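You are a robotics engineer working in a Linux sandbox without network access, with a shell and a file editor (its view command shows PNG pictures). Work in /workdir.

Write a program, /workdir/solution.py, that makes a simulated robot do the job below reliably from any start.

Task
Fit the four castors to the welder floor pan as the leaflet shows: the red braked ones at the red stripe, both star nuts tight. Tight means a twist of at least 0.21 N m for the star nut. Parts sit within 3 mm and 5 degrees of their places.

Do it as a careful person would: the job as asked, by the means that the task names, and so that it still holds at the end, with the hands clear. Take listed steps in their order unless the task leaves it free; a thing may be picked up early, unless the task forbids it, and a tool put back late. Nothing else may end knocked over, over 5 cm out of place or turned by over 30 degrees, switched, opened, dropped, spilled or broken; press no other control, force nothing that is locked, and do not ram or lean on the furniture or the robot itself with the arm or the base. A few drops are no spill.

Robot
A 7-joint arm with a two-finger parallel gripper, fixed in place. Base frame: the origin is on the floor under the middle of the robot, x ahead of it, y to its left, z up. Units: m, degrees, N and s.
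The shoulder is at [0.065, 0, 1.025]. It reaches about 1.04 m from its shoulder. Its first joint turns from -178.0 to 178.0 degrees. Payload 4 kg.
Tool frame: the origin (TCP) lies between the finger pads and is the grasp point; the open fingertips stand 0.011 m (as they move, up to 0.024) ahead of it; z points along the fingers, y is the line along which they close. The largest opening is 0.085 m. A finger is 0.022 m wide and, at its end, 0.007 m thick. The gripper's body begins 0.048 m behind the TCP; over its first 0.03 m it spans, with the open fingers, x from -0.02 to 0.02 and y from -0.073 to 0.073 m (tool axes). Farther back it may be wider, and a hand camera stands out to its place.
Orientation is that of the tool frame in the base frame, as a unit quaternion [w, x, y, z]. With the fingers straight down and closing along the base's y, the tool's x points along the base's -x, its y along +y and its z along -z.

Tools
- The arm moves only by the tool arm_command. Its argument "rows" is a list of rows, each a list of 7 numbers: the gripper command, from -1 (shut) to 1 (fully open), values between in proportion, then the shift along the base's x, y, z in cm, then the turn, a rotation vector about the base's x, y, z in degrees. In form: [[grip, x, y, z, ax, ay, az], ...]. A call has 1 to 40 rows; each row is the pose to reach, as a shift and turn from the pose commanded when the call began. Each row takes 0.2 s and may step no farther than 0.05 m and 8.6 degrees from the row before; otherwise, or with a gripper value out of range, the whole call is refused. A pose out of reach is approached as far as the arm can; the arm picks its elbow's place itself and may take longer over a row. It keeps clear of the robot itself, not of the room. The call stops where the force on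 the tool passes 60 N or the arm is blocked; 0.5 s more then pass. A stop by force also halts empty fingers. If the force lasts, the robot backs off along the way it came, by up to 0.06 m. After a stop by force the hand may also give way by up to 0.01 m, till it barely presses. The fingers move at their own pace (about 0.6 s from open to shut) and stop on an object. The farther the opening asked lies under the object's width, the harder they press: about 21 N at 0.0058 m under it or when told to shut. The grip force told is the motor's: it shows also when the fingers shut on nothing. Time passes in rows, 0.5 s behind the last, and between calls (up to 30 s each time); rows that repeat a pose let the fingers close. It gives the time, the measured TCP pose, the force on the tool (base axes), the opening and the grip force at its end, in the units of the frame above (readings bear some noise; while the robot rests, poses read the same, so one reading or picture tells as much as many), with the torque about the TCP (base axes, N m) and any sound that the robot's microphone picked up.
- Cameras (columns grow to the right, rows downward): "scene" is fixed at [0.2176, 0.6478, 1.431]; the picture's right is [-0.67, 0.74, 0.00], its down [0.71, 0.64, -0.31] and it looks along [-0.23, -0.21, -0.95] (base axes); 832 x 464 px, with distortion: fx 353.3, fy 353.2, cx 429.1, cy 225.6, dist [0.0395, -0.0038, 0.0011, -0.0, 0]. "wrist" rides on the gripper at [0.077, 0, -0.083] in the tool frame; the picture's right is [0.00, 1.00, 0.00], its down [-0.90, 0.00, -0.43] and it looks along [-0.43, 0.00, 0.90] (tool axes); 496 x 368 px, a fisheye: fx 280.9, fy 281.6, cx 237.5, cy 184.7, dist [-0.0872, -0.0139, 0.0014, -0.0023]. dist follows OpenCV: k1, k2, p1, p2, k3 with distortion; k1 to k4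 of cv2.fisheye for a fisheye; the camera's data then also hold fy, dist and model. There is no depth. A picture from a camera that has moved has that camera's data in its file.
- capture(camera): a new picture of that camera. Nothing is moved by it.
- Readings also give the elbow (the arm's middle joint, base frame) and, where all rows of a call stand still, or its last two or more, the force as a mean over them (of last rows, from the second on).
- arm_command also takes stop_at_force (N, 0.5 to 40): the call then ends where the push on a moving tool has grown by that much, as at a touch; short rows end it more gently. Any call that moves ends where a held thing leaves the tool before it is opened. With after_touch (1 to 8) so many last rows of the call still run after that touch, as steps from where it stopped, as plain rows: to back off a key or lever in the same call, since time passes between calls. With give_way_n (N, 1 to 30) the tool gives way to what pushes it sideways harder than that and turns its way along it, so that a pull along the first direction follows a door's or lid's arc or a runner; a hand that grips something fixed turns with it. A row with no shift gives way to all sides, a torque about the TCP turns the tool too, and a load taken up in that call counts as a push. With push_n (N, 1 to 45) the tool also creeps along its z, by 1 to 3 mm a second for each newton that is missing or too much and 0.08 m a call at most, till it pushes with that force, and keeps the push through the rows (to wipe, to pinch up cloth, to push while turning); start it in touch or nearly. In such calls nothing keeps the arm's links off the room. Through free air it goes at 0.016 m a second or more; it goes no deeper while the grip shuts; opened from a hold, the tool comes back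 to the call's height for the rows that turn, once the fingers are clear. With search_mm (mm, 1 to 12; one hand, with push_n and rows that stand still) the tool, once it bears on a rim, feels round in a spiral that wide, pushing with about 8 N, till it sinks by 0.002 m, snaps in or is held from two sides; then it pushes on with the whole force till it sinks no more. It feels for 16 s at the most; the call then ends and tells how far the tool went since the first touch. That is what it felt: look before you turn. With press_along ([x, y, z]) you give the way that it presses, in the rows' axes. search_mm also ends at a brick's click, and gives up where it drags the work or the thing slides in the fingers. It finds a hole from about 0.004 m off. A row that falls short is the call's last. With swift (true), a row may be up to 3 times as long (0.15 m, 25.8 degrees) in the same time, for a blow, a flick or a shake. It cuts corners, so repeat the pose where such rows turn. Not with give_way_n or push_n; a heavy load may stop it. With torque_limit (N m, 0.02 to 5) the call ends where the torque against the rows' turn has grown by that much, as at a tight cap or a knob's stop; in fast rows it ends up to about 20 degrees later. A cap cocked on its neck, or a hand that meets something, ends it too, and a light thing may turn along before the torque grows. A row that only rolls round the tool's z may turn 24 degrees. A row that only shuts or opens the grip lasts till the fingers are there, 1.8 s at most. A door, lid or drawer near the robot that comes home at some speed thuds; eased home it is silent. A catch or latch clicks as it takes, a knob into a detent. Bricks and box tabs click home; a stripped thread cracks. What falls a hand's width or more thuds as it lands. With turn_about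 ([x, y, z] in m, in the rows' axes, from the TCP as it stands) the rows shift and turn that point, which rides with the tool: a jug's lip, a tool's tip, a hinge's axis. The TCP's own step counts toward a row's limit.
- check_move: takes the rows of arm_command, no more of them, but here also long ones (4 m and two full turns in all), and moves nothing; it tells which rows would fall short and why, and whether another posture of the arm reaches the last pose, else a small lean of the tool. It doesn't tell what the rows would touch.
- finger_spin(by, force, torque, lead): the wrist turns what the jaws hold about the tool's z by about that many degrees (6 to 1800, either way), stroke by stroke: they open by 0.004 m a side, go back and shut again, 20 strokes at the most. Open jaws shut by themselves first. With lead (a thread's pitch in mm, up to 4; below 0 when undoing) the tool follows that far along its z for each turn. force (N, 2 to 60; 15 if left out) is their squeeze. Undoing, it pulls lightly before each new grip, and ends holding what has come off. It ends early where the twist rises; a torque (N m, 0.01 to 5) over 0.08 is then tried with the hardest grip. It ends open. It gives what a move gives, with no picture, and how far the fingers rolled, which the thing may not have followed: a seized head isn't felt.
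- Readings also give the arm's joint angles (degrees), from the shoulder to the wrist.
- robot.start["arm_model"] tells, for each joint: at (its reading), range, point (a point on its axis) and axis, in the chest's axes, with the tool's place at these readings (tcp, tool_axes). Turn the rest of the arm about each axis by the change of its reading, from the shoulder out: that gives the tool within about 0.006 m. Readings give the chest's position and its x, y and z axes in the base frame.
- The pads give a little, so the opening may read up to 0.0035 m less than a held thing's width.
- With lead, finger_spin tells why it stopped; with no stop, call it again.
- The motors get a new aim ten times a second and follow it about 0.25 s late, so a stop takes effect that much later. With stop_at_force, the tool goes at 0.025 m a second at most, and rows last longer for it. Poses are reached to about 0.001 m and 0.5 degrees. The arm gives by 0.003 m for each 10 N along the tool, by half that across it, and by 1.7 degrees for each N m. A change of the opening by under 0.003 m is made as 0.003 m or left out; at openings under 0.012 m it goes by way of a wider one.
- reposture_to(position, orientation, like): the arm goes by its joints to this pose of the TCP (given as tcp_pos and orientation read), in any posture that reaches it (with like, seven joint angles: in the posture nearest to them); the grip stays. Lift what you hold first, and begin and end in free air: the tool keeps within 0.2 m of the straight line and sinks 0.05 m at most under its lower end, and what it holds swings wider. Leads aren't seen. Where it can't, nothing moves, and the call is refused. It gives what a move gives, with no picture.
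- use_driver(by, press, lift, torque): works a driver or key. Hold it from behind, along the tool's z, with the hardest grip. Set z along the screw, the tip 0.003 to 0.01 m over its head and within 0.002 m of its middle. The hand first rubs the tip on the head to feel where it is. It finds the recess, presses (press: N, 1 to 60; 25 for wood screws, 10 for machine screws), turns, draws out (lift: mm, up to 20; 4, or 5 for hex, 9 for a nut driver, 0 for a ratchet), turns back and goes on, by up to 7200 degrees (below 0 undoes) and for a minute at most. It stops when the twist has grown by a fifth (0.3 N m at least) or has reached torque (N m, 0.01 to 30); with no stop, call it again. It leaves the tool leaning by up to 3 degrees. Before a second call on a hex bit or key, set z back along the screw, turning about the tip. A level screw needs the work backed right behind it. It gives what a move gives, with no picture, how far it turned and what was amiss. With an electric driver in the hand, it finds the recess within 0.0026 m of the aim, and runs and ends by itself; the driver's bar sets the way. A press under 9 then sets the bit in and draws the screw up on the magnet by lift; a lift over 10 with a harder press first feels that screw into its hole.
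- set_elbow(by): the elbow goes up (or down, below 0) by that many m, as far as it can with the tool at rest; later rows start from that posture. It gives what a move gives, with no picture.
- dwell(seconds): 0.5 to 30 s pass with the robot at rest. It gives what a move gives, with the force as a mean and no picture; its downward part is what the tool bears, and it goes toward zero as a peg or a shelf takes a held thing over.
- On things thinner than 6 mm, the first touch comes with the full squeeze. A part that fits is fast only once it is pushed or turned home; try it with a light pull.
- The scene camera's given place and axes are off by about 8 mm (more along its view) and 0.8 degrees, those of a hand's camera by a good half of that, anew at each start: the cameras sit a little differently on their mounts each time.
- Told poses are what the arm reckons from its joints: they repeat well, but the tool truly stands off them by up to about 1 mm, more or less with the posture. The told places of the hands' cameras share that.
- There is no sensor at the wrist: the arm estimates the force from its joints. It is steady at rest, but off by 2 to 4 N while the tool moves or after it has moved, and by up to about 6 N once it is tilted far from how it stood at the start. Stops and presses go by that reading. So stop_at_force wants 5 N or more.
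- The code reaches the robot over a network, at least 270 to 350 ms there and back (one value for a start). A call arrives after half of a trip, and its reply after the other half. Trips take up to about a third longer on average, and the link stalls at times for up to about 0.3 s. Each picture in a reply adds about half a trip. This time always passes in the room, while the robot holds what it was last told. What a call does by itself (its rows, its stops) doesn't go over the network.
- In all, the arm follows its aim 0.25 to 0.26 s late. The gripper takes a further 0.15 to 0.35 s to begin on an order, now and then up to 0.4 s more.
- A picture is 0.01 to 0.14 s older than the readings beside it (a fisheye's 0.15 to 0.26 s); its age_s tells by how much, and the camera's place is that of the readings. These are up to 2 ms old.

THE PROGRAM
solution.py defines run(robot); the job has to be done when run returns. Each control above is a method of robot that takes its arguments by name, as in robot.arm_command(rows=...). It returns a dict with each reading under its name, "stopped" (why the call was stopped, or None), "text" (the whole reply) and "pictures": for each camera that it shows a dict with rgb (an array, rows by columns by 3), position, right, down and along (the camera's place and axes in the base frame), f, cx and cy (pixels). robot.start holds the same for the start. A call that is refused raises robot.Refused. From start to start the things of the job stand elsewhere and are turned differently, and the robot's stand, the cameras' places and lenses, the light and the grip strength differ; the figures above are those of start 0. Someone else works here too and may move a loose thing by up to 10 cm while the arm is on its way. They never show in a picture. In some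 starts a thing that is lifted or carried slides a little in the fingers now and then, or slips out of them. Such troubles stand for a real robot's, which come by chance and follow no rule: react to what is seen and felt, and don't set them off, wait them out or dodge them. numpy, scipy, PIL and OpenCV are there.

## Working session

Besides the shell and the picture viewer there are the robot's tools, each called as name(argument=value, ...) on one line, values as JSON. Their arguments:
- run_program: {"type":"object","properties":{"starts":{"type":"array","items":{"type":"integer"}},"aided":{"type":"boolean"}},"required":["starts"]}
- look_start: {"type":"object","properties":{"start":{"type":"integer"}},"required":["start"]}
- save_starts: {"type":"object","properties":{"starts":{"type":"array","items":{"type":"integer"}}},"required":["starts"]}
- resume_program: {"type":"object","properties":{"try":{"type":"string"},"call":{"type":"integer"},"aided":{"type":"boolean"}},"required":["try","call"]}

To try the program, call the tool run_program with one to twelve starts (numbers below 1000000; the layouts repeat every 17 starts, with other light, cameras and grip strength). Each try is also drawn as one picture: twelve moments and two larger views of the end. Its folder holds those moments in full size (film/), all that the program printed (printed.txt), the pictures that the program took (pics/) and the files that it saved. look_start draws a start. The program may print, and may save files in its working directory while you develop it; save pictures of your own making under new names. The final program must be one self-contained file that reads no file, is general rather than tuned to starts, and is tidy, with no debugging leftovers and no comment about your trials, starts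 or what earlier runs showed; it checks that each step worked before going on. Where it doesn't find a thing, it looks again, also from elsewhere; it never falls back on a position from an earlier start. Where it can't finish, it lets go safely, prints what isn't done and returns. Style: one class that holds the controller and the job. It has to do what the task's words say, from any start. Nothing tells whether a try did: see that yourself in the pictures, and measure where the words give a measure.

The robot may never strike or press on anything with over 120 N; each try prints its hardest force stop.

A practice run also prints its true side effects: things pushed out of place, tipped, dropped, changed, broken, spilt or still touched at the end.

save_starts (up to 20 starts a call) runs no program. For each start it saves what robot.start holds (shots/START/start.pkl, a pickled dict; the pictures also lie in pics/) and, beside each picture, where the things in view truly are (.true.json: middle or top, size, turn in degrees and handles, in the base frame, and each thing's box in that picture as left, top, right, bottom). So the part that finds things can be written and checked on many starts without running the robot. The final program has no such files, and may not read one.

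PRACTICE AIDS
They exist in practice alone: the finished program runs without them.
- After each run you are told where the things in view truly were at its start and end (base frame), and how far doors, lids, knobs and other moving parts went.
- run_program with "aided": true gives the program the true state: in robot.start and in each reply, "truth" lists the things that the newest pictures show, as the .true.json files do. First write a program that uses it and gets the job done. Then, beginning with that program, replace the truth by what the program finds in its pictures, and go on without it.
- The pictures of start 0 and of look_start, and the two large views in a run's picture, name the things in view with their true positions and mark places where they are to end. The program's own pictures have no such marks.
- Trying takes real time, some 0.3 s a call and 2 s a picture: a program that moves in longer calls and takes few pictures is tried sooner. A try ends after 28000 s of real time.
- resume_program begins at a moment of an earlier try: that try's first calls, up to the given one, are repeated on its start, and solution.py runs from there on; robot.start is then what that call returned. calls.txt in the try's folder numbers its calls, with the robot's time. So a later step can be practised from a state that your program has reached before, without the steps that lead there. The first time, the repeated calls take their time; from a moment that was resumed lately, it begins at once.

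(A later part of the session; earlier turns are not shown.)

run_program(starts=[13,14,15,16,17,19,20,21], aided=true)

```text
start 13: the program ran to its end; ended at 1438 s after 599 calls; force stops 0; side effects: none; picture: runs/014_start13/film.png
truly, at the start (base frame, m): welder floor pan middle [0.399, 0.557, 0.756], turned -48.0 degrees; braked castor middle [0.519, 0.277, 0.732], turned -17.0 degrees; braked castor middle [0.188, 0.602, 0.732], turned 142.0 degrees; clamp bar middle [0.083, 0.63, 0.739], turned -155.0 degrees; wide washer middle [0.236, 0.427, 0.746], turned -37.0 degrees; plain castor middle [0.234, 0.717, 0.732], turned -23.0 degrees; plain castor middle [0.669, 0.506, 0.732], turned -23.0 degrees; clamp bar middle [0.429, 0.19, 0.739], turned 81.0 degrees; wide washer middle [0.282, 0.392, 0.746], turned -37.0 degrees; star nut middle [0.158, 0.49, 0.736], turned -52.0 degrees; star nut middle [0.426, 0.344, 0.736], turned -155.0 degrees; washer rest middle [0.259, 0.409, 0.737], turned -37.0 degrees; braked castor wheel middle [0.177, 0.611, 0.771], turned to -0.0 degrees (shut 0.0, open 360.0); braked castor fork middle [0.184, 0.605, 0.752], turned to 0.0 degrees (shut 0.0, open 360.0); braked castor pedal middle [0.161, 0.623, 0.742], turned to -0.0 degrees (shut 0.0, open 24.0); plain castor wheel middle [0.247, 0.711, 0.771], turned to -0.0 degrees (shut 0.0, open 360.0)
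truly, at the end (base frame, m): welder floor pan middle [0.407, 0.552, 0.756], turned -49.0 degrees; braked castor middle [0.398, 0.663, 0.752], turned 41.0 degrees; braked castor middle [0.298, 0.577, 0.752], turned -139.0 degrees; clamp bar middle [0.466, 0.485, 0.76], turned 130.0 degrees; plain castor middle [0.416, 0.442, 0.752], turned -139.0 degrees; plain castor middle [0.516, 0.528, 0.752], turned 41.0 degrees; clamp bar middle [0.348, 0.621, 0.76], turned 131.0 degrees; star nut middle [0.465, 0.484, 0.778], turned -51.0 degrees; star nut middle [0.348, 0.621, 0.778], turned -149.0 degrees; braked castor wheel middle [0.287, 0.568, 0.791], turned to 0.1 degrees (shut 0.0, open 360.0); braked castor fork middle [0.294, 0.574, 0.772], turned to -0.9 degrees (shut 0.0, open 360.0); braked castor wheel middle [0.408, 0.672, 0.791], turned to -0.8 degrees (shut 0.0, open 360.0); braked castor fork middle [0.401, 0.667, 0.772], turned to -0.4 degrees (shut 0.0, open 360.0); braked castor pedal middle [0.272, 0.555, 0.762], turned to -0.0 degrees (shut 0.0, open 24.0); braked castor pedal middle [0.424, 0.686, 0.762], turned to -0.0 degrees (shut 0.0, open 24.0); plain castor wheel middle [0.405, 0.433, 0.791], turned to -0.6 degrees (shut 0.0, open 360.0)
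truly, parts that move: braked castor wheel turns from 0 (shut) to 360 (open) degrees: -0 at the start, -0.4 to -0 on the way, -0.1 at the end; braked castor fork turns from 0 (shut) to 360 (open) degrees: 0 at the start, -1 to 0.2 on the way, -0.7 at the end; braked castor pedal turns from 0 (shut) to 24 (open) degrees: -0 at the start, -0 to -0 on the way, -0 at the end; plain castor wheel turns from 0 (shut) to 360 (open) degrees: -0 at the start, -0.9 to -0 on the way, -0.6 at the end; plain castor fork turns from 0 (shut) to 360 (open) degrees: 0 at the start, -1.1 to 0.2 on the way, 0.2 at the end; braked castor wheel turns from 0 (shut) to 360 (open) degrees: -0 at the start, -0 to -0 on the way, -0 at the end; braked castor fork turns from 0 (shut) to 360 (open) degrees: 0 at the start, 0 to 0 on the way, 0 at the end; braked castor wheel turns from 0 (shut) to 360 (open) degrees: -0 at the start, -0 to -0 on the way, -0 at the end
SETBACK 179 the arm did not get through (stopped in row 15:  | SETBACK 537 no washer was found | SETBACK 564 no washer was found | SETBACK 591 no washer was found | SETBACK 1046 the star nut does not get tight | DONE

start 14: the program ran to its end; ended at 1240 s after 575 calls; force stops 0; side effects: none; picture: runs/014_start14/film.png
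truly, at the start (base frame, m): welder floor pan middle [0.318, 0.459, 0.756], turned 47.0 degrees; braked castor middle [0.381, 0.278, 0.732], turned -49.0 degrees; braked castor middle [0.099, 0.533, 0.732], turned -77.0 degrees; clamp bar middle [0.175, 0.702, 0.739], turned 59.0 degrees; wide washer middle [0.203, 0.317, 0.746], turned -49.0 degrees; plain castor middle [0.176, 0.59, 0.732], turned 29.0 degrees; plain castor middle [0.498, 0.203, 0.732], turned 21.0 degrees; clamp bar middle [0.507, 0.338, 0.739], turned 140.0 degrees; wide washer middle [0.241, 0.273, 0.746], turned -49.0 degrees; star nut middle [0.131, 0.391, 0.736], turned 145.0 degrees; star nut middle [0.303, 0.23, 0.736], turned 77.0 degrees; braked castor wheel middle [0.102, 0.519, 0.771], turned to -0.0 degrees (shut 0.0, open 360.0); braked castor fork middle [0.1, 0.528, 0.752], turned to 0.0 degrees (shut 0.0, open 360.0); braked castor pedal middle [0.106, 0.5, 0.742], turned to -0.0 degrees (shut 0.0, open 24.0); brass outlet guide middle [-0.019, 0.629, 0.746], turned 45.0 degrees; plain castor wheel middle [0.188, 0.597, 0.771], turned to -0.0 degrees (shut 0.0, open 360.0)
truly, at the end (base frame, m): welder floor pan middle [0.32, 0.461, 0.756], turned 47.0 degrees; braked castor middle [0.21, 0.44, 0.752], turned 137.0 degrees; braked castor middle [0.306, 0.35, 0.752], turned -43.0 degrees; clamp bar middle [0.381, 0.526, 0.76], turned 50.0 degrees; plain castor middle [0.43, 0.481, 0.752], turned -43.0 degrees; plain castor middle [0.333, 0.572, 0.752], turned 137.0 degrees; clamp bar middle [0.258, 0.395, 0.76], turned -132.0 degrees; star nut middle [0.381, 0.527, 0.778], turned 66.0 degrees; star nut middle [0.258, 0.395, 0.778], turned 29.0 degrees; plain castor wheel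 middle [0.322, 0.581, 0.791], turned to 0.0 degrees (shut 0.0, open 360.0); plain castor wheel middle [0.44, 0.471, 0.791], turned to -0.3 degrees (shut 0.0, open 360.0); plain castor fork middle [0.329, 0.575, 0.772], turned to 0.5 degrees (shut 0.0, open 360.0); plain castor fork middle [0.433, 0.478, 0.772], turned to -0.5 degrees (shut 0.0, open 360.0); braked castor wheel middle [0.317, 0.341, 0.791], turned to -0.1 degrees (shut 0.0, open 360.0); braked castor wheel middle [0.2, 0.45, 0.791], turned to 0.0 degrees (shut 0.0, open 360.0); braked castor fork middle [0.31, 0.347, 0.772], turned to 0.9 degrees (shut 0.0, open 360.0)
truly, parts that move: braked castor wheel turns from 0 (shut) to 360 (open) degrees: -0 at the start, -0.1 to 0.2 on the way, -0.1 at the end; braked castor fork turns from 0 (shut) to 360 (open) degrees: 0 at the start, -0.5 to 1 on the way, 0.9 at the end; braked castor pedal turns from 0 (shut) to 24 (open) degrees: -0 at the start, -0 to -0 on the way, -0 at the end; plain castor wheel turns from 0 (shut) to 360 (open) degrees: -0 at the start, -0.2 to 0.2 on the way, -0 at the end; plain castor fork turns from 0 (shut) to 360 (open) degrees: 0 at the start, -0.6 to 0.4 on the way, 0.4 at the end; braked castor wheel turns from 0 (shut) to 360 (open) degrees: -0 at the start, -0 to -0 on the way, 0 at the end; braked castor wheel turns from 0 (shut) to 360 (open) degrees: -0 at the start, -0 to -0 on the way, -0 at the end; braked castor wheel turns from 0 (shut) to 360 (open) degrees: 0.1 at the start, 0.1 to 0.1 on the way, 0.1 at the end
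DONE

start 15: the program ran to its end; ended at 1190 s after 527 calls; force stops 0; side effects: none; picture: runs/014_start15/film.png
truly, at the start (base frame, m): welder floor pan middle [0.354, 0.534, 0.756], turned -46.0 degrees; braked castor middle [0.489, 0.307, 0.732], turned 21.0 degrees; braked castor middle [0.206, 0.771, 0.732], turned 153.0 degrees; clamp bar middle [0.103, 0.621, 0.739], turned -80.0 degrees; wide washer middle [0.243, 0.403, 0.746], turned -62.0 degrees; plain castor middle [0.29, 0.814, 0.732], turned 140.0 degrees; plain castor middle [0.535, 0.416, 0.732], turned -168.0 degrees; clamp bar middle [0.456, 0.233, 0.739], turned 41.0 degrees; wide washer middle [0.27, 0.352, 0.746], turned -62.0 degrees; star nut middle [0.101, 0.501, 0.736], turned -123.0 degrees; star nut middle [0.363, 0.282, 0.736], turned -27.0 degrees; washer rest middle [0.257, 0.378, 0.737], turned -62.0 degrees; braked castor wheel middle [0.194, 0.777, 0.771], turned to -0.0 degrees (shut 0.0, open 360.0); plain castor wheel middle [0.521, 0.413, 0.771], turned to -0.0 degrees (shut 0.0, open 360.0); braked castor wheel middle [0.502, 0.312, 0.771], turned to -0.0 degrees (shut 0.0, open 360.0); braked castor fork middle [0.494, 0.309, 0.752], turned to 0.0 degrees (shut 0.0, open 360.0)
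truly, at the end (base frame, m): welder floor pan middle [0.357, 0.534, 0.756], turned -46.0 degrees; braked castor middle [0.343, 0.644, 0.752], turned 44.0 degrees; braked castor middle [0.247, 0.554, 0.752], turned -136.0 degrees; clamp bar middle [0.295, 0.599, 0.76], turned -46.0 degrees; plain castor middle [0.467, 0.514, 0.752], turned 43.0 degrees; plain castor middle [0.371, 0.424, 0.752], turned -136.0 degrees; clamp bar middle [0.419, 0.469, 0.76], turned 134.0 degrees; star nut middle [0.419, 0.469, 0.778], turned 161.0 degrees; star nut middle [0.295, 0.599, 0.778], turned -42.0 degrees; braked castor wheel middle [0.237, 0.545, 0.791], turned to -1.0 degrees (shut 0.0, open 360.0); braked castor wheel middle [0.353, 0.654, 0.791], turned to -0.6 degrees (shut 0.0, open 360.0); braked castor fork middle [0.243, 0.551, 0.772], turned to -1.3 degrees (shut 0.0, open 360.0); braked castor fork middle [0.347, 0.648, 0.772], turned to 0.8 degrees (shut 0.0, open 360.0); braked castor pedal middle [0.222, 0.531, 0.762], turned to -0.0 degrees (shut 0.0, open 24.0); braked castor pedal middle [0.368, 0.668, 0.762], turned to -0.0 degrees (shut 0.0, open 24.0); plain castor wheel middle [0.361, 0.414, 0.791], turned to -0.6 degrees (shut 0.0, open 360.0)
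truly, parts that move: braked castor wheel turns from 0 (shut) to 360 (open) degrees: -0 at the start, -0 to -0 on the way, -0 at the end; plain castor wheel turns from 0 (shut) to 360 (open) degrees: -0 at the start, -0.6 to 23.2 on the way, -0.6 at the end; braked castor wheel turns from 0 (shut) to 360 (open) degrees: -0 at the start, -0 to -0 on the way, -0 at the end; braked castor fork turns from 0 (shut) to 360 (open) degrees: 0 at the start, -1.3 to 1 on the way, 1 at the end; plain castor fork turns from 0 (shut) to 360 (open) degrees: 0 at the start, -0.7 to 0.1 on the way, -0.7 at the end; braked castor wheel turns from 0 (shut) to 360 (open) degrees: -0 at the start, -0.7 to 14.4 on the way, -0.7 at the end; braked castor pedal turns from 0 (shut) to 24 (open) degrees: -0 at the start, -0 to -0 on the way, -0 at the end; braked castor wheel turns from 0 (shut) to 360 (open) degrees: 18.8 at the start, 18.8 to 18.8 on the way, 18.8 at the end
SETBACK 593 the fingers missed the star nut | DONE

start 16: the program ran to its end; ended at 1372 s after 613 calls; force stops 0; side effects: none; picture: runs/014_start16/film.png
truly, at the start (base frame, m): welder floor pan middle [0.404, 0.449, 0.756], turned 43.0 degrees; braked castor middle [0.432, 0.25, 0.732], turned 164.0 degrees; braked castor middle [0.215, 0.597, 0.732], turned -118.0 degrees; clamp bar middle [0.053, 0.538, 0.739], turned 64.0 degrees; wide washer middle [0.168, 0.411, 0.746], turned -31.0 degrees; plain castor middle [0.257, 0.732, 0.732], turned -131.0 degrees; plain castor middle [0.609, 0.363, 0.732], turned -164.0 degrees; clamp bar middle [0.497, 0.164, 0.739], turned -75.0 degrees; wide washer middle [0.218, 0.382, 0.746], turned -31.0 degrees; star nut middle [0.082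, 0.419, 0.736], turned 68.0 degrees; star nut middle [0.285, 0.169, 0.736], turned -149.0 degrees; washer rest middle [0.193, 0.397, 0.737], turned -31.0 degrees; braked castor wheel middle [0.208, 0.585, 0.771], turned to -0.0 degrees (shut 0.0, open 360.0); braked castor pedal middle [0.199, 0.567, 0.742], turned to -0.0 degrees (shut 0.0, open 24.0); braked castor fork middle [0.212, 0.593, 0.752], turned to 0.0 degrees (shut 0.0, open 360.0); braked castor wheel middle [0.418, 0.253, 0.771], turned to -0.0 degrees (shut 0.0, open 360.0)
truly, at the end (base frame, m): welder floor pan middle [0.402, 0.448, 0.756], turned 43.0 degrees; braked castor middle [0.292, 0.434, 0.752], turned 133.0 degrees; braked castor middle [0.382, 0.338, 0.752], turned -47.0 degrees; clamp bar middle [0.338, 0.387, 0.76], turned 44.0 degrees; plain castor middle [0.423, 0.557, 0.752], turned 133.0 degrees; plain castor middle [0.513, 0.462, 0.752], turned -47.0 degrees; clamp bar middle [0.468, 0.51, 0.76], turned 45.0 degrees; star nut middle [0.337, 0.386, 0.778], turned -7.0 degrees; star nut middle [0.468, 0.509, 0.778], turned -151.0 degrees; plain castor wheel middle [0.413, 0.567, 0.791], turned to -0.1 degrees (shut 0.0, open 360.0); plain castor wheel middle [0.523, 0.451, 0.791], turned to -0.8 degrees (shut 0.0, open 360.0); plain castor fork middle [0.419, 0.561, 0.772], turned to 0.0 degrees (shut 0.0, open 360.0); plain castor fork middle [0.517, 0.458, 0.772], turned to -0.7 degrees (shut 0.0, open 360.0); castor base leaflet middle [0.547, 0.686, 0.863], turned -44.0 degrees; braked castor wheel middle [0.283, 0.444, 0.791], turned to 0.0 degrees (shut 0.0, open 360.0); braked castor wheel middle [0.392, 0.328, 0.791], turned to -0.4 degrees (shut 0.0, open 360.0)
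truly, parts that move: braked castor wheel turns from 0 (shut) to 360 (open) degrees: -0 at the start, -0 to -0 on the way, -0 at the end; braked castor pedal turns from 0 (shut) to 24 (open) degrees: -0 at the start, -0 to -0 on the way, -0 at the end; braked castor fork turns from 0 (shut) to 360 (open) degrees: 0 at the start, 0 to 0.6 on the way, 0.5 at the end; braked castor wheel turns from 0 (shut) to 360 (open) degrees: -0 at the start, -0 to -0 on the way, -0 at the end; braked castor wheel turns from 0 (shut) to 360 (open) degrees: -0 at the start, -0.1 to -0 on the way, -0.1 at the end; plain castor wheel turns from 0 (shut) to 360 (open) degrees: -0 at the start, -0.4 to -0 on the way, -0.4 at the end; plain castor fork turns from 0 (shut) to 360 (open) degrees: 0 at the start, -1.1 to 0 on the way, -0.9 at the end; braked castor wheel turns from 0 (shut) to 360 (open) degrees: -0 at the start, -0 to -0 on the way, -0 at the end
SETBACK 244 the plain castor is not where it was | DONE

start 17: the program ran to its end; ended at 1165 s after 513 calls; force stops 0; side effects: none; picture: runs/014_start17/film.png
truly, at the start (base frame, m): welder floor pan middle [0.388, 0.551, 0.756], turned -45.0 degrees; braked castor middle [0.461, 0.359, 0.732], turned 81.0 degrees; braked castor middle [0.162, 0.685, 0.732], turned 103.0 degrees; clamp bar middle [0.06, 0.649, 0.739], turned 19.0 degrees; wide washer middle [0.267, 0.418, 0.746], turned -42.0 degrees; plain castor middle [0.255, 0.704, 0.732], turned -146.0 degrees; plain castor middle [0.578, 0.386, 0.732], turned -19.0 degrees; clamp bar middle [0.382, 0.256, 0.739], turned -171.0 degrees; wide washer middle [0.311, 0.38, 0.746], turned -42.0 degrees; star nut middle [0.12, 0.563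, 0.736], turned 61.0 degrees; star nut middle [0.271, 0.324, 0.736], turned -121.0 degrees; washer rest middle [0.289, 0.399, 0.737], turned -42.0 degrees; braked castor wheel middle [0.159, 0.699, 0.771], turned to -0.0 degrees (shut 0.0, open 360.0); braked castor wheel middle [0.463, 0.373, 0.771], turned to -0.0 degrees (shut 0.0, open 360.0); plain castor wheel middle [0.243, 0.696, 0.771], turned to -0.0 degrees (shut 0.0, open 360.0); braked castor fork middle [0.161, 0.69, 0.752], turned to 0.0 degrees (shut 0.0, open 360.0)
truly, at the end (base frame, m): welder floor pan middle [0.388, 0.553, 0.756], turned -46.0 degrees; braked castor middle [0.372, 0.664, 0.752], turned 44.0 degrees; braked castor middle [0.278, 0.571, 0.752], turned -135.0 degrees; clamp bar middle [0.326, 0.618, 0.76], turned -44.0 degrees; plain castor middle [0.404, 0.443, 0.752], turned -136.0 degrees; plain castor middle [0.498, 0.535, 0.752], turned 45.0 degrees; clamp bar middle [0.452, 0.489, 0.76], turned 136.0 degrees; star nut middle [0.325, 0.617, 0.778], turned 51.0 degrees; star nut middle [0.451, 0.489, 0.778], turned -134.0 degrees; plain castor wheel middle [0.394, 0.433, 0.791], turned to -1.1 degrees (shut 0.0, open 360.0); plain castor wheel middle [0.508, 0.545, 0.791], turned to 0.5 degrees (shut 0.0, open 360.0); plain castor fork middle [0.4, 0.439, 0.772], turned to -0.3 degrees (shut 0.0, open 360.0); plain castor fork middle [0.502, 0.539, 0.772], turned to 1.4 degrees (shut 0.0, open 360.0); braked castor wheel middle [0.382, 0.673, 0.791], turned to 0.8 degrees (shut 0.0, open 360.0); braked castor wheel middle [0.268, 0.562, 0.791], turned to -7.1 degrees (shut 0.0, open 360.0); braked castor fork middle [0.376, 0.667, 0.772], turned to -0.0 degrees (shut 0.0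, open 360.0)
truly, parts that move: braked castor wheel turns from 0 (shut) to 360 (open) degrees: -0 at the start, -0 to -0 on the way, -0 at the end; braked castor wheel turns from 0 (shut) to 360 (open) degrees: -0 at the start, -0 to -0 on the way, -0 at the end; plain castor wheel turns from 0 (shut) to 360 (open) degrees: -0 at the start, -0.7 to 0.8 on the way, -0.7 at the end; braked castor fork turns from 0 (shut) to 360 (open) degrees: 0 at the start, -2.4 to 1 on the way, -0 at the end; braked castor wheel turns from 0 (shut) to 360 (open) degrees: -0 at the start, -7.4 to 15.3 on the way, 0.8 at the end; braked castor pedal turns from 0 (shut) to 24 (open) degrees: -0 at the start, -0 to -0 on the way, -0 at the end; plain castor fork turns from 0 (shut) to 360 (open) degrees: 0 at the start, -0.2 to 1.3 on the way, -0.2 at the end; braked castor wheel turns from 0 (shut) to 360 (open) degrees: 14.4 at the start, 14.4 to 14.4 on the way, 14.4 at the end
DONE

start 19: the program ran to its end; ended at 586 s after 243 calls; force stops 0; side effects: none; picture: runs/014_start19/film.png
truly, at the start (base frame, m): welder floor pan middle [0.326, 0.466, 0.756], turned -44.0 degrees; braked castor middle [0.379, 0.226, 0.732], turned 32.0 degrees; braked castor middle [0.17, 0.584, 0.732], turned -47.0 degrees; clamp bar middle [0.095, 0.744, 0.739], turned 142.0 degrees; wide washer middle [0.171, 0.421, 0.746], turned -43.0 degrees; plain castor middle [0.371, 0.678, 0.732], turned 115.0 degrees; plain castor middle [0.617, 0.365, 0.732], turned -133.0 degrees; clamp bar middle [0.456, 0.576, 0.739], turned -137.0 degrees; wide washer middle [0.213, 0.381, 0.746], turned -43.0 degrees; star nut middle [0.067, 0.482, 0.736], turned -167.0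 degrees; star nut middle [0.29, 0.295, 0.736], turned -157.0 degrees; braked castor wheel middle [0.18, 0.574, 0.771], turned to -0.0 degrees (shut 0.0, open 360.0); washer rest middle [0.192, 0.401, 0.737], turned -43.0 degrees; braked castor fork middle [0.174, 0.58, 0.752], turned to 0.0 degrees (shut 0.0, open 360.0); braked castor pedal middle [0.194, 0.559, 0.742], turned to -0.0 degrees (shut 0.0, open 24.0); brass outlet guide middle [-0.019, 0.7, 0.746], turned 45.0 degrees
truly, at the end (base frame, m): welder floor pan middle [0.326, 0.466, 0.756], turned -44.0 degrees; braked castor middle [0.308, 0.577, 0.752], turned 46.0 degrees; braked castor middle [0.215, 0.482, 0.752], turned -134.0 degrees; clamp bar middle [0.095, 0.744, 0.739], turned 142.0 degrees; wide washer middle [0.171, 0.421, 0.746], turned -43.0 degrees; plain castor middle [0.432, 0.45, 0.758], turned 46.0 degrees; plain castor middle [0.344, 0.356, 0.752], turned -135.0 degrees; clamp bar middle [0.456, 0.576, 0.739], turned -137.0 degrees; wide washer middle [0.213, 0.381, 0.746], turned -43.0 degrees; star nut middle [0.067, 0.482, 0.736], turned -167.0 degrees; star nut middle [0.29, 0.295, 0.736], turned -157.0 degrees; plain castor wheel middle [0.442, 0.46, 0.797], turned to -0.6 degrees (shut 0.0, open 360.0); plain castor fork middle [0.436, 0.454, 0.778], turned to -0.3 degrees (shut 0.0, open 360.0); plain castor wheel middle [0.334, 0.346, 0.791], turned to -0.0 degrees (shut 0.0, open 360.0); plain castor fork middle [0.341, 0.353, 0.772], turned to -0.8 degrees (shut 0.0, open 360.0); braked castor wheel middle [0.318, 0.587, 0.791], turned to -0.4 degrees (shut 0.0, open 360.0)
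truly, parts that move: braked castor wheel turns from 0 (shut) to 360 (open) degrees: -0 at the start, -0.4 to -0 on the way, -0.4 at the end; braked castor fork turns from 0 (shut) to 360 (open) degrees: 0 at the start, -0.3 to 1 on the way, 0 at the end; braked castor pedal turns from 0 (shut) to 24 (open) degrees: -0 at the start, -0 to -0 on the way, -0 at the end; braked castor wheel turns from 0 (shut) to 360 (open) degrees: -0 at the start, -0 to -0 on the way, -0 at the end; braked castor wheel turns from 0 (shut) to 360 (open) degrees: -0 at the start, -0 to -0 on the way, -0 at the end; plain castor wheel turns from 0 (shut) to 360 (open) degrees: -0 at the start, -0.7 to -0 on the way, -0.6 at the end; plain castor fork turns from 0 (shut) to 360 (open) degrees: 0 at the start, -1.1 to 0 on the way, -0.8 at the end; braked castor pedal turns from 0 (shut) to 24 (open) degrees: -0 at the start, -0 to -0 on the way, -0 at the end
SETBACK 255 the arm did not get through (stopped in row 5: t | SETBACK 280 no plain castor can be reached | SETBACK 368 the fingers missed the plain castor | SETBACK 442 the fingers missed the plain castor | SETBACK 519 the fingers missed the plain castor | SETBACK 583 the plain castor is not where

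start 20: the program ran to its end; ended at 458 s after 168 calls; force stops 0; side effects: none; picture: runs/014_start20/film.png
truly, at the start (base frame, m): welder floor pan middle [0.5, 0.562, 0.756], turned -71.0 degrees; braked castor middle [0.59, 0.35, 0.732], turned 117.0 degrees; braked castor middle [0.259, 0.683, 0.732], turned -141.0 degrees; clamp bar middle [0.167, 0.596, 0.739], turned 7.0 degrees; wide washer middle [0.276, 0.502, 0.746], turned -42.0 degrees; plain castor middle [0.339, 0.76, 0.732], turned 167.0 degrees; plain castor middle [0.66, 0.253, 0.732], turned 76.0 degrees; clamp bar middle [0.547, 0.211, 0.739], turned 27.0 degrees; wide washer middle [0.319, 0.463, 0.746], turned -42.0 degrees; star nut middle [0.37, 0.406, 0.736], turned -44.0 degrees; star nut middle [0.391, 0.307, 0.736], turned -101.0 degrees; brass outlet guide middle [0.123, 0.7, 0.746], turned 45.0 degrees; grooved feed roll middle [0.064, 0.735, 0.736], turned -45.0 degrees; braked castor wheel middle [0.248, 0.675, 0.771], turned to -0.0 degrees (shut 0.0, open 360.0); washer rest middle [0.297, 0.483, 0.737], turned -42.0 degrees; braked castor pedal middle [0.232, 0.662, 0.742], turned to -0.0 degrees (shut 0.0, open 24.0)
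truly, at the end (base frame, m): welder floor pan middle [0.5, 0.562, 0.756], turned -71.0 degrees; braked castor middle [0.528, 0.667, 0.758], turned 19.0 degrees; braked castor middle [0.409, 0.625, 0.752], turned -161.0 degrees; clamp bar middle [0.167, 0.596, 0.739], turned 7.0 degrees; wide washer middle [0.276, 0.502, 0.746], turned -42.0 degrees; plain castor middle [0.339, 0.76, 0.732], turned 167.0 degrees; plain castor middle [0.66, 0.253, 0.732], turned 76.0 degrees; wide washer middle [0.319, 0.463, 0.746], turned -42.0 degrees; star nut middle [0.37, 0.406, 0.736], turned -44.0 degrees; star nut middle [0.391, 0.307, 0.736], turned -101.0 degrees; braked castor wheel middle [0.395, 0.621, 0.791], turned to -0.2 degrees (shut 0.0, open 360.0); brass outlet guide middle [0.123, 0.7, 0.746], turned 45.0 degrees; plain castor wheel middle [0.325, 0.764, 0.771], turned to -0.0 degrees (shut 0.0, open 360.0); braked castor pedal middle [0.376, 0.614, 0.762], turned to -0.0 degrees (shut 0.0, open 24.0); braked castor fork middle [0.404, 0.624, 0.772], turned to 0.7 degrees (shut 0.0, open 360.0); thumb nut middle [0.184, 0.764, 0.736], turned -45.0 degrees
truly, parts that move: braked castor wheel turns from 0 (shut) to 360 (open) degrees: -0 at the start, -0.2 to -0 on the way, -0.2 at the end; braked castor pedal turns from 0 (shut) to 24 (open) degrees: -0 at the start, -0 to -0 on the way, -0 at the end; braked castor wheel turns from 0 (shut) to 360 (open) degrees: -0 at the start, -0 to -0 on the way, -0 at the end; braked castor fork turns from 0 (shut) to 360 (open) degrees: 0 at the start, -0.4 to 0.7 on the way, 0.7 at the end; braked castor wheel turns from 0 (shut) to 360 (open) degrees: -0 at the start, -0 to -0 on the way, -0 at the end; plain castor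 wheel turns from 0 (shut) to 360 (open) degrees: -0 at the start, -0 to -0 on the way, -0 at the end; plain castor fork turns from 0 (shut) to 360 (open) degrees: 0 at the start, 0 to 0 on the way, 0 at the end; braked castor pedal turns from 0 (shut) to 24 (open) degrees: -0 at the start, -0 to -0 on the way, -0 at the end
SETBACK 178 the braked castor does not sit in its place | SETBACK 202 no braked castor was found | SETBACK 294 the braked castor is not where it was | SETBACK 320 no braked castor was found | SETBACK 373 no braked castor was found | SETBACK 426 no braked castor was found | NOT DONE: fit a braked cas

start 21: the program ran to its end; ended at 1189 s after 529 calls; force stops 0; side effects: none; picture: runs/014_start21/film.png
truly, at the start (base frame, m): welder floor pan middle [0.409, 0.453, 0.756], turned -47.0 degrees; braked castor middle [0.545, 0.271, 0.732], turned -121.0 degrees; braked castor middle [0.257, 0.571, 0.732], turned -72.0 degrees; clamp bar middle [0.078, 0.581, 0.739], turned 122.0 degrees; wide washer middle [0.356, 0.292, 0.746], turned -50.0 degrees; plain castor middle [0.215, 0.648, 0.732], turned -47.0 degrees; plain castor middle [0.61, 0.385, 0.732], turned -54.0 degrees; clamp bar middle [0.531, 0.13, 0.739], turned 167.0 degrees; wide washer middle [0.393, 0.248, 0.746], turned -50.0 degrees; star nut middle [0.197, 0.514, 0.736], turned -93.0 degrees; star nut middle [0.416, 0.167, 0.736], turned -35.0 degrees; braked castor wheel middle [0.261, 0.558, 0.771], turned to -0.0 degrees (shut 0.0, open 360.0); braked castor pedal middle [0.267, 0.538, 0.742], turned to -0.0 degrees (shut 0.0, open 24.0); washer rest middle [0.375, 0.27, 0.737], turned -50.0 degrees; braked castor fork middle [0.258,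 0.566, 0.752], turned to 0.0 degrees (shut 0.0, open 360.0); plain castor wheel middle [0.224, 0.637, 0.771], turned to -0.0 degrees (shut 0.0, open 360.0)
truly, at the end (base frame, m): welder floor pan middle [0.419, 0.447, 0.756], turned -47.0 degrees; braked castor middle [0.31, 0.467, 0.752], turned -137.0 degrees; braked castor middle [0.405, 0.558, 0.752], turned 43.0 degrees; clamp bar middle [0.358, 0.513, 0.76], turned 135.0 degrees; plain castor middle [0.433, 0.337, 0.752], turned -137.0 degrees; plain castor middle [0.529, 0.427, 0.752], turned 44.0 degrees; clamp bar middle [0.481, 0.382, 0.76], turned 135.0 degrees; star nut middle [0.481, 0.381, 0.778], turned -119.0 degrees; star nut middle [0.358, 0.512, 0.778], turned -41.0 degrees; plain castor wheel middle [0.423, 0.327, 0.791], turned to 0.1 degrees (shut 0.0, open 360.0); plain castor wheel middle [0.539, 0.437, 0.791], turned to -1.6 degrees (shut 0.0, open 360.0); plain castor fork middle [0.43, 0.333, 0.772], turned to -0.6 degrees (shut 0.0, open 360.0); plain castor fork middle [0.533, 0.43, 0.772], turned to -0.4 degrees (shut 0.0, open 360.0); braked castor wheel middle [0.3, 0.458, 0.791], turned to 0.3 degrees (shut 0.0, open 360.0); braked castor wheel middle [0.415, 0.567, 0.791], turned to -1.2 degrees (shut 0.0, open 360.0); washer rest middle [0.375, 0.27, 0.737], turned -50.0 degrees
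truly, parts that move: braked castor wheel turns from 0 (shut) to 360 (open) degrees: -0 at the start, -0.8 to 0.3 on the way, 0.3 at the end; braked castor pedal turns from 0 (shut) to 24 (open) degrees: -0 at the start, -0 to -0 on the way, -0 at the end; braked castor fork turns from 0 (shut) to 360 (open) degrees: 0 at the start, 0 to 1.6 on the way, 1.6 at the end; plain castor wheel turns from 0 (shut) to 360 (open) degrees: -0 at the start, -0.2 to 0.3 on the way, -0.2 at the end; braked castor wheel turns from 0 (shut) to 360 (open) degrees: -0 at the start, -0 to -0 on the way, -0 at the end; braked castor wheel turns from 0 (shut) to 360 (open) degrees: -0 at the start, -0 to -0 on the way, -0 at the end; plain castor fork turns from 0 (shut) to 360 (open) degrees: 0 at the start, -0.7 to 0 on the way, -0.6 at the end; braked castor pedal turns from 0 (shut) to 24 (open) degrees: -0 at the start, -0 to -0 on the way, -0 at the end
SETBACK 238 the plain castor is not where it was | DONE
```

```bash
cd /workdir; echo ---19; grep -v " pan pan" runs/014_start19/log.txt | sed -n '12,70p' | cut -c1-190; echo ---20; grep -v " pan pan" runs/014_start20/log.txt | cut -c1-190 | head -40
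```

```text
---19
  10 t141 grasp braked sc 0.030 sh 0.71 n 78 d [0.2 0.6 0. ] -0.7 err [ 0.  -0.9  1.5]
  11 t154 hold braked sc 0.761 sh 0.76 n 83 d [-0.   0.   0.5] 0.2 err [ 0.6 -0.8  1.6]
  13 t159 hold braked sc 0.844 sh 0.84 n 92 d [-0.2 -0.2  0.2] 0.2 err [ 0.8 -1.4  2.2]
braked castor down: height 1.3 end 0.0 False
  16 t176 sits braked sc 0.000 sh 0.72 n 119 d [-0.4  0.   0. ] 0.2 err [ 0.2 -1.6  1.6]
plain castor cost 0.0 lean 0 twists 7 -6 
  17 t184 measure plain  sc 0.792 sh 0.66 n 109 d [-0.5  2.  -0. ] 7.1 err [-0.5 -2.   1.5]
  18 t193 grasp plain  sc 0.030 sh 0.58 n 63 d [ 0.6 -0.2 -0. ] 0.5 err [ 0.  -2.2  1.5]
  19 t201 hold plain  sc 0.636 sh 0.87 n 97 d [-0.3  0.3 -2.9] -0.3 err [-0.5 -2.2 -2.1]
  21 t207 hold plain  sc 0.821 sh 0.82 n 92 d [-0.  -0.   0.4] 0.3 err [-1.  -2.5 -1.9]
plain castor down: height -0.8 end 0.0 False
  24 t223 sits plain  sc 0.000 sh 0.67 n 110 d [-0.2 -0.3 -0. ] -0.4 err [-0.4 -1.9  1.9]
plain castor cost 1.2 lean 15 twists 49 -6 
  25 t234 measure plain  sc 0.635 sh 0.55 n 84 d [ 0.5 -0.1 -0. ] 6.1 err [ 0.5 -2.1  1.5]
  26 t244 grasp plain  sc 0.031 sh 0.44 n 16 d [ 0.7  0.4 -0. ] 0.0 err [ 1.2 -1.7  1.5]
  stop: 255 stopped in row 5: the held thing left the tool; the commanded pose is now the measured one
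SETBACK 255 the arm did not get through (stopped in row 5: the held thing left the tool; the commanded pose is now the measured one)
posts [0.37, 0.37]
stock 27 [('plain ', 0.64), ('clamp ', 0.77), ('clamp ', 0.65), ('washer', 0.6), ('star n', 0.56), ('star n', 0.46)]
SETBACK 280 no plain castor can be reached
posts [0.34, 0.42]
stock 28 [('plain ', 0.64), ('clamp ', 0.75), ('clamp ', 0.68), ('washer', 0.67), ('star n', 0.66), ('washer', 0.42)]
plain castor cost 0.0 lean 0 twists -5 -5 
  29 t356 measure plain  sc 0.643 sh 0.60 n 93 d [-2.1 -1.   0. ] 0.3 err [-2.1 -3.  -4.6]
SETBACK 368 the fingers missed the plain castor
posts [0.37, 0.32]
stock 30 [('plain ', 0.65), ('clamp ', 0.77), ('clamp ', 0.63), ('washer', 0.61), ('star n', 0.56), ('star n', 0.48)]
plain castor cost 0.0 lean 0 twists -7 -5 
  31 t431 measure plain  sc 0.701 sh 0.52 n 81 d [-1.8 -0.9  0. ] 1.8 err [-1.8 -2.9 -4.6]
SETBACK 442 the fingers missed the plain castor
posts [0.4, 0.3]
stock 32 [('plain ', 0.66), ('clamp ', 0.77), ('clamp ', 0.64), ('washer', 0.61), ('star n', 0.6), ('star n', 0.47), ('washer', 0.4)]
plain castor cost 0.0 lean 0 twists -7 -5 
  33 t508 measure plain  sc 0.700 sh 0.59 n 92 d [-2.1 -1.   0. ] 1.6 err [-2.1 -3.  -4.7]
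SETBACK 519 the fingers missed the plain castor
posts [0.36, 0.29]
stock 34 [('plain ', 0.65), ('clamp ', 0.77), ('clamp ', 0.69), ('washer', 0.57), ('star n', 0.63)]
plain castor cost 0.0 lean 0 twists -7 -5 
  35 t583 measure plain  sc 0.733 sh 0.46 n 71 d [-1.7 -1.2  0. ] 1.9 err [-1.7 -3.2 -4.7]
SETBACK 583 the plain castor is not where it was
NOT DONE: fit a plain castor, fit a clamp bar, fit a clamp bar, fit a washer, fit a washer, fit a star nut, fit a star nut, tighten a star nut, tighten a star nut
---20
posts [0.6, 0.54]
stock 0 [('braked', 0.78), ('braked', 0.71), ('plain ', 0.72), ('plain ', 0.71), ('clamp ', 0.75), ('clamp ', 0.64), ('washer', 0.77), ('star n', 0.7), ('star n', 0.68), ('washer', 0.6), ('w
braked castor cost 0.6 lean 10 twists -39 -46 
  1 t71 measure braked sc 0.817 sh 0.86 n 142 d [-0.7 -0.   0. ] 0.3 err [-1.7 -0.   0.8]
  2 t82 grasp braked sc 0.031 sh 0.75 n 76 d [0.5 0.3 0. ] 0.2 err [-1.2 -0.8 -0.2]
  3 t89 hold braked sc 0.545 sh 0.54 n 55 d [ 0.4 -0.1 -0.2] 0.1 err [-1.6 -0.5  0.3]
  5 t94 hold braked sc 0.881 sh 0.88 n 89 d [ 0.2  0.  -0.3] -0.0 err [-1.2 -1.   0. ]
braked castor down: height -0.3 end 0.0 False
  8 t108 sits braked sc 0.000 sh 0.82 n 134 d [0.4 0.1 0. ] -0.2 err [-1.3  0.2  1. ]
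braked castor cost 4.1 lean 30 twists 96 -43 
  9 t126 measure braked sc 0.802 sh 0.80 n 139 d [ 0.7 -0.8  0. ] 0.6 err [-1.3 -0.8  0.8]
  10 t137 grasp braked sc 0.033 sh 1.00 n 15 d [-0.   0.1  0. ] 0.0 err [-1.4 -0.7  0.8]
  11 t157 hold braked sc 0.100 sh 0.48 n 10 d [ 0.   0.  -7.7] 0.1 err [ 1.7  0.7 -4.2]
  13 t162 hold braked sc 0.353 sh 0.41 n 14 d [  0.1   0.1 -10.7] -0.1 err [  1.8   0.3 -14.6]
braked castor down: height -1.2 end 0.0 False
  16 t178 sits braked sc 0.000 sh 0.35 n 61 d [-0.8 -0.7  0. ] 0.0 err [ 3.4  0.4 -5.1]
SETBACK 178 the braked castor does not sit in its place
posts [0.5, 0.55]
stock 17 [('plain ', 0.7), ('plain ', 0.7), ('clamp ', 0.75), ('clamp ', 0.46), ('washer', 0.75), ('star n', 0.68), ('star n', 0.67), ('washer', 0.55), ('washer', 0.5)]
SETBACK 202 no braked castor was found
posts [0.55, 0.59]
stock 18 [('braked', 0.45), ('plain ', 0.69), ('plain ', 0.67), ('clamp ', 0.78), ('clamp ', 0.62), ('washer', 0.75), ('star n', 0.68), ('star n', 0.67), ('washer', 0.59), ('washer', 0.55)]
braked castor cost 3.4 lean 35 twists -46 -45 
  19 t294 measure braked sc 0.423 sh 0.45 n 77 d [-2.1 -1.5  0. ] 0.3 err [-2.1 -1.5 -5.1]
SETBACK 294 the braked castor is not where it was
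posts [0.49, 0.56]
stock 20 [('plain ', 0.71), ('plain ', 0.69), ('clamp ', 0.72), ('clamp ', 0.45), ('washer', 0.71), ('star n', 0.67), ('star n', 0.66), ('washer', 0.56), ('washer', 0.49)]
SETBACK 320 no braked castor was found
posts [0.53, 0.64]
stock 21 [('plain ', 0.73), ('plain ', 0.7), ('clamp ', 0.73), ('clamp ', 0.55), ('washer', 0.82), ('star n', 0.69), ('star n', 0.66), ('washer', 0.64), ('washer', 0.53)]
SETBACK 373 no braked castor was found
posts [0.55, 0.55]
stock 22 [('plain ', 0.69), ('plain ', 0.68), ('clamp ', 0.77), ('clamp ', 0.62), ('washer', 0.74), ('star n', 0.68), ('star n', 0.67), ('washer', 0.55), ('washer', 0.55)]
SETBACK 426 no braked castor was found
NOT DONE: fit a braked castor, fit a plain castor, fit a plain castor, fit a clamp bar, fit a clamp bar, fit a washer, fit a washer, fit a star nut, fit a star nut, tighten a star nut, tight
```

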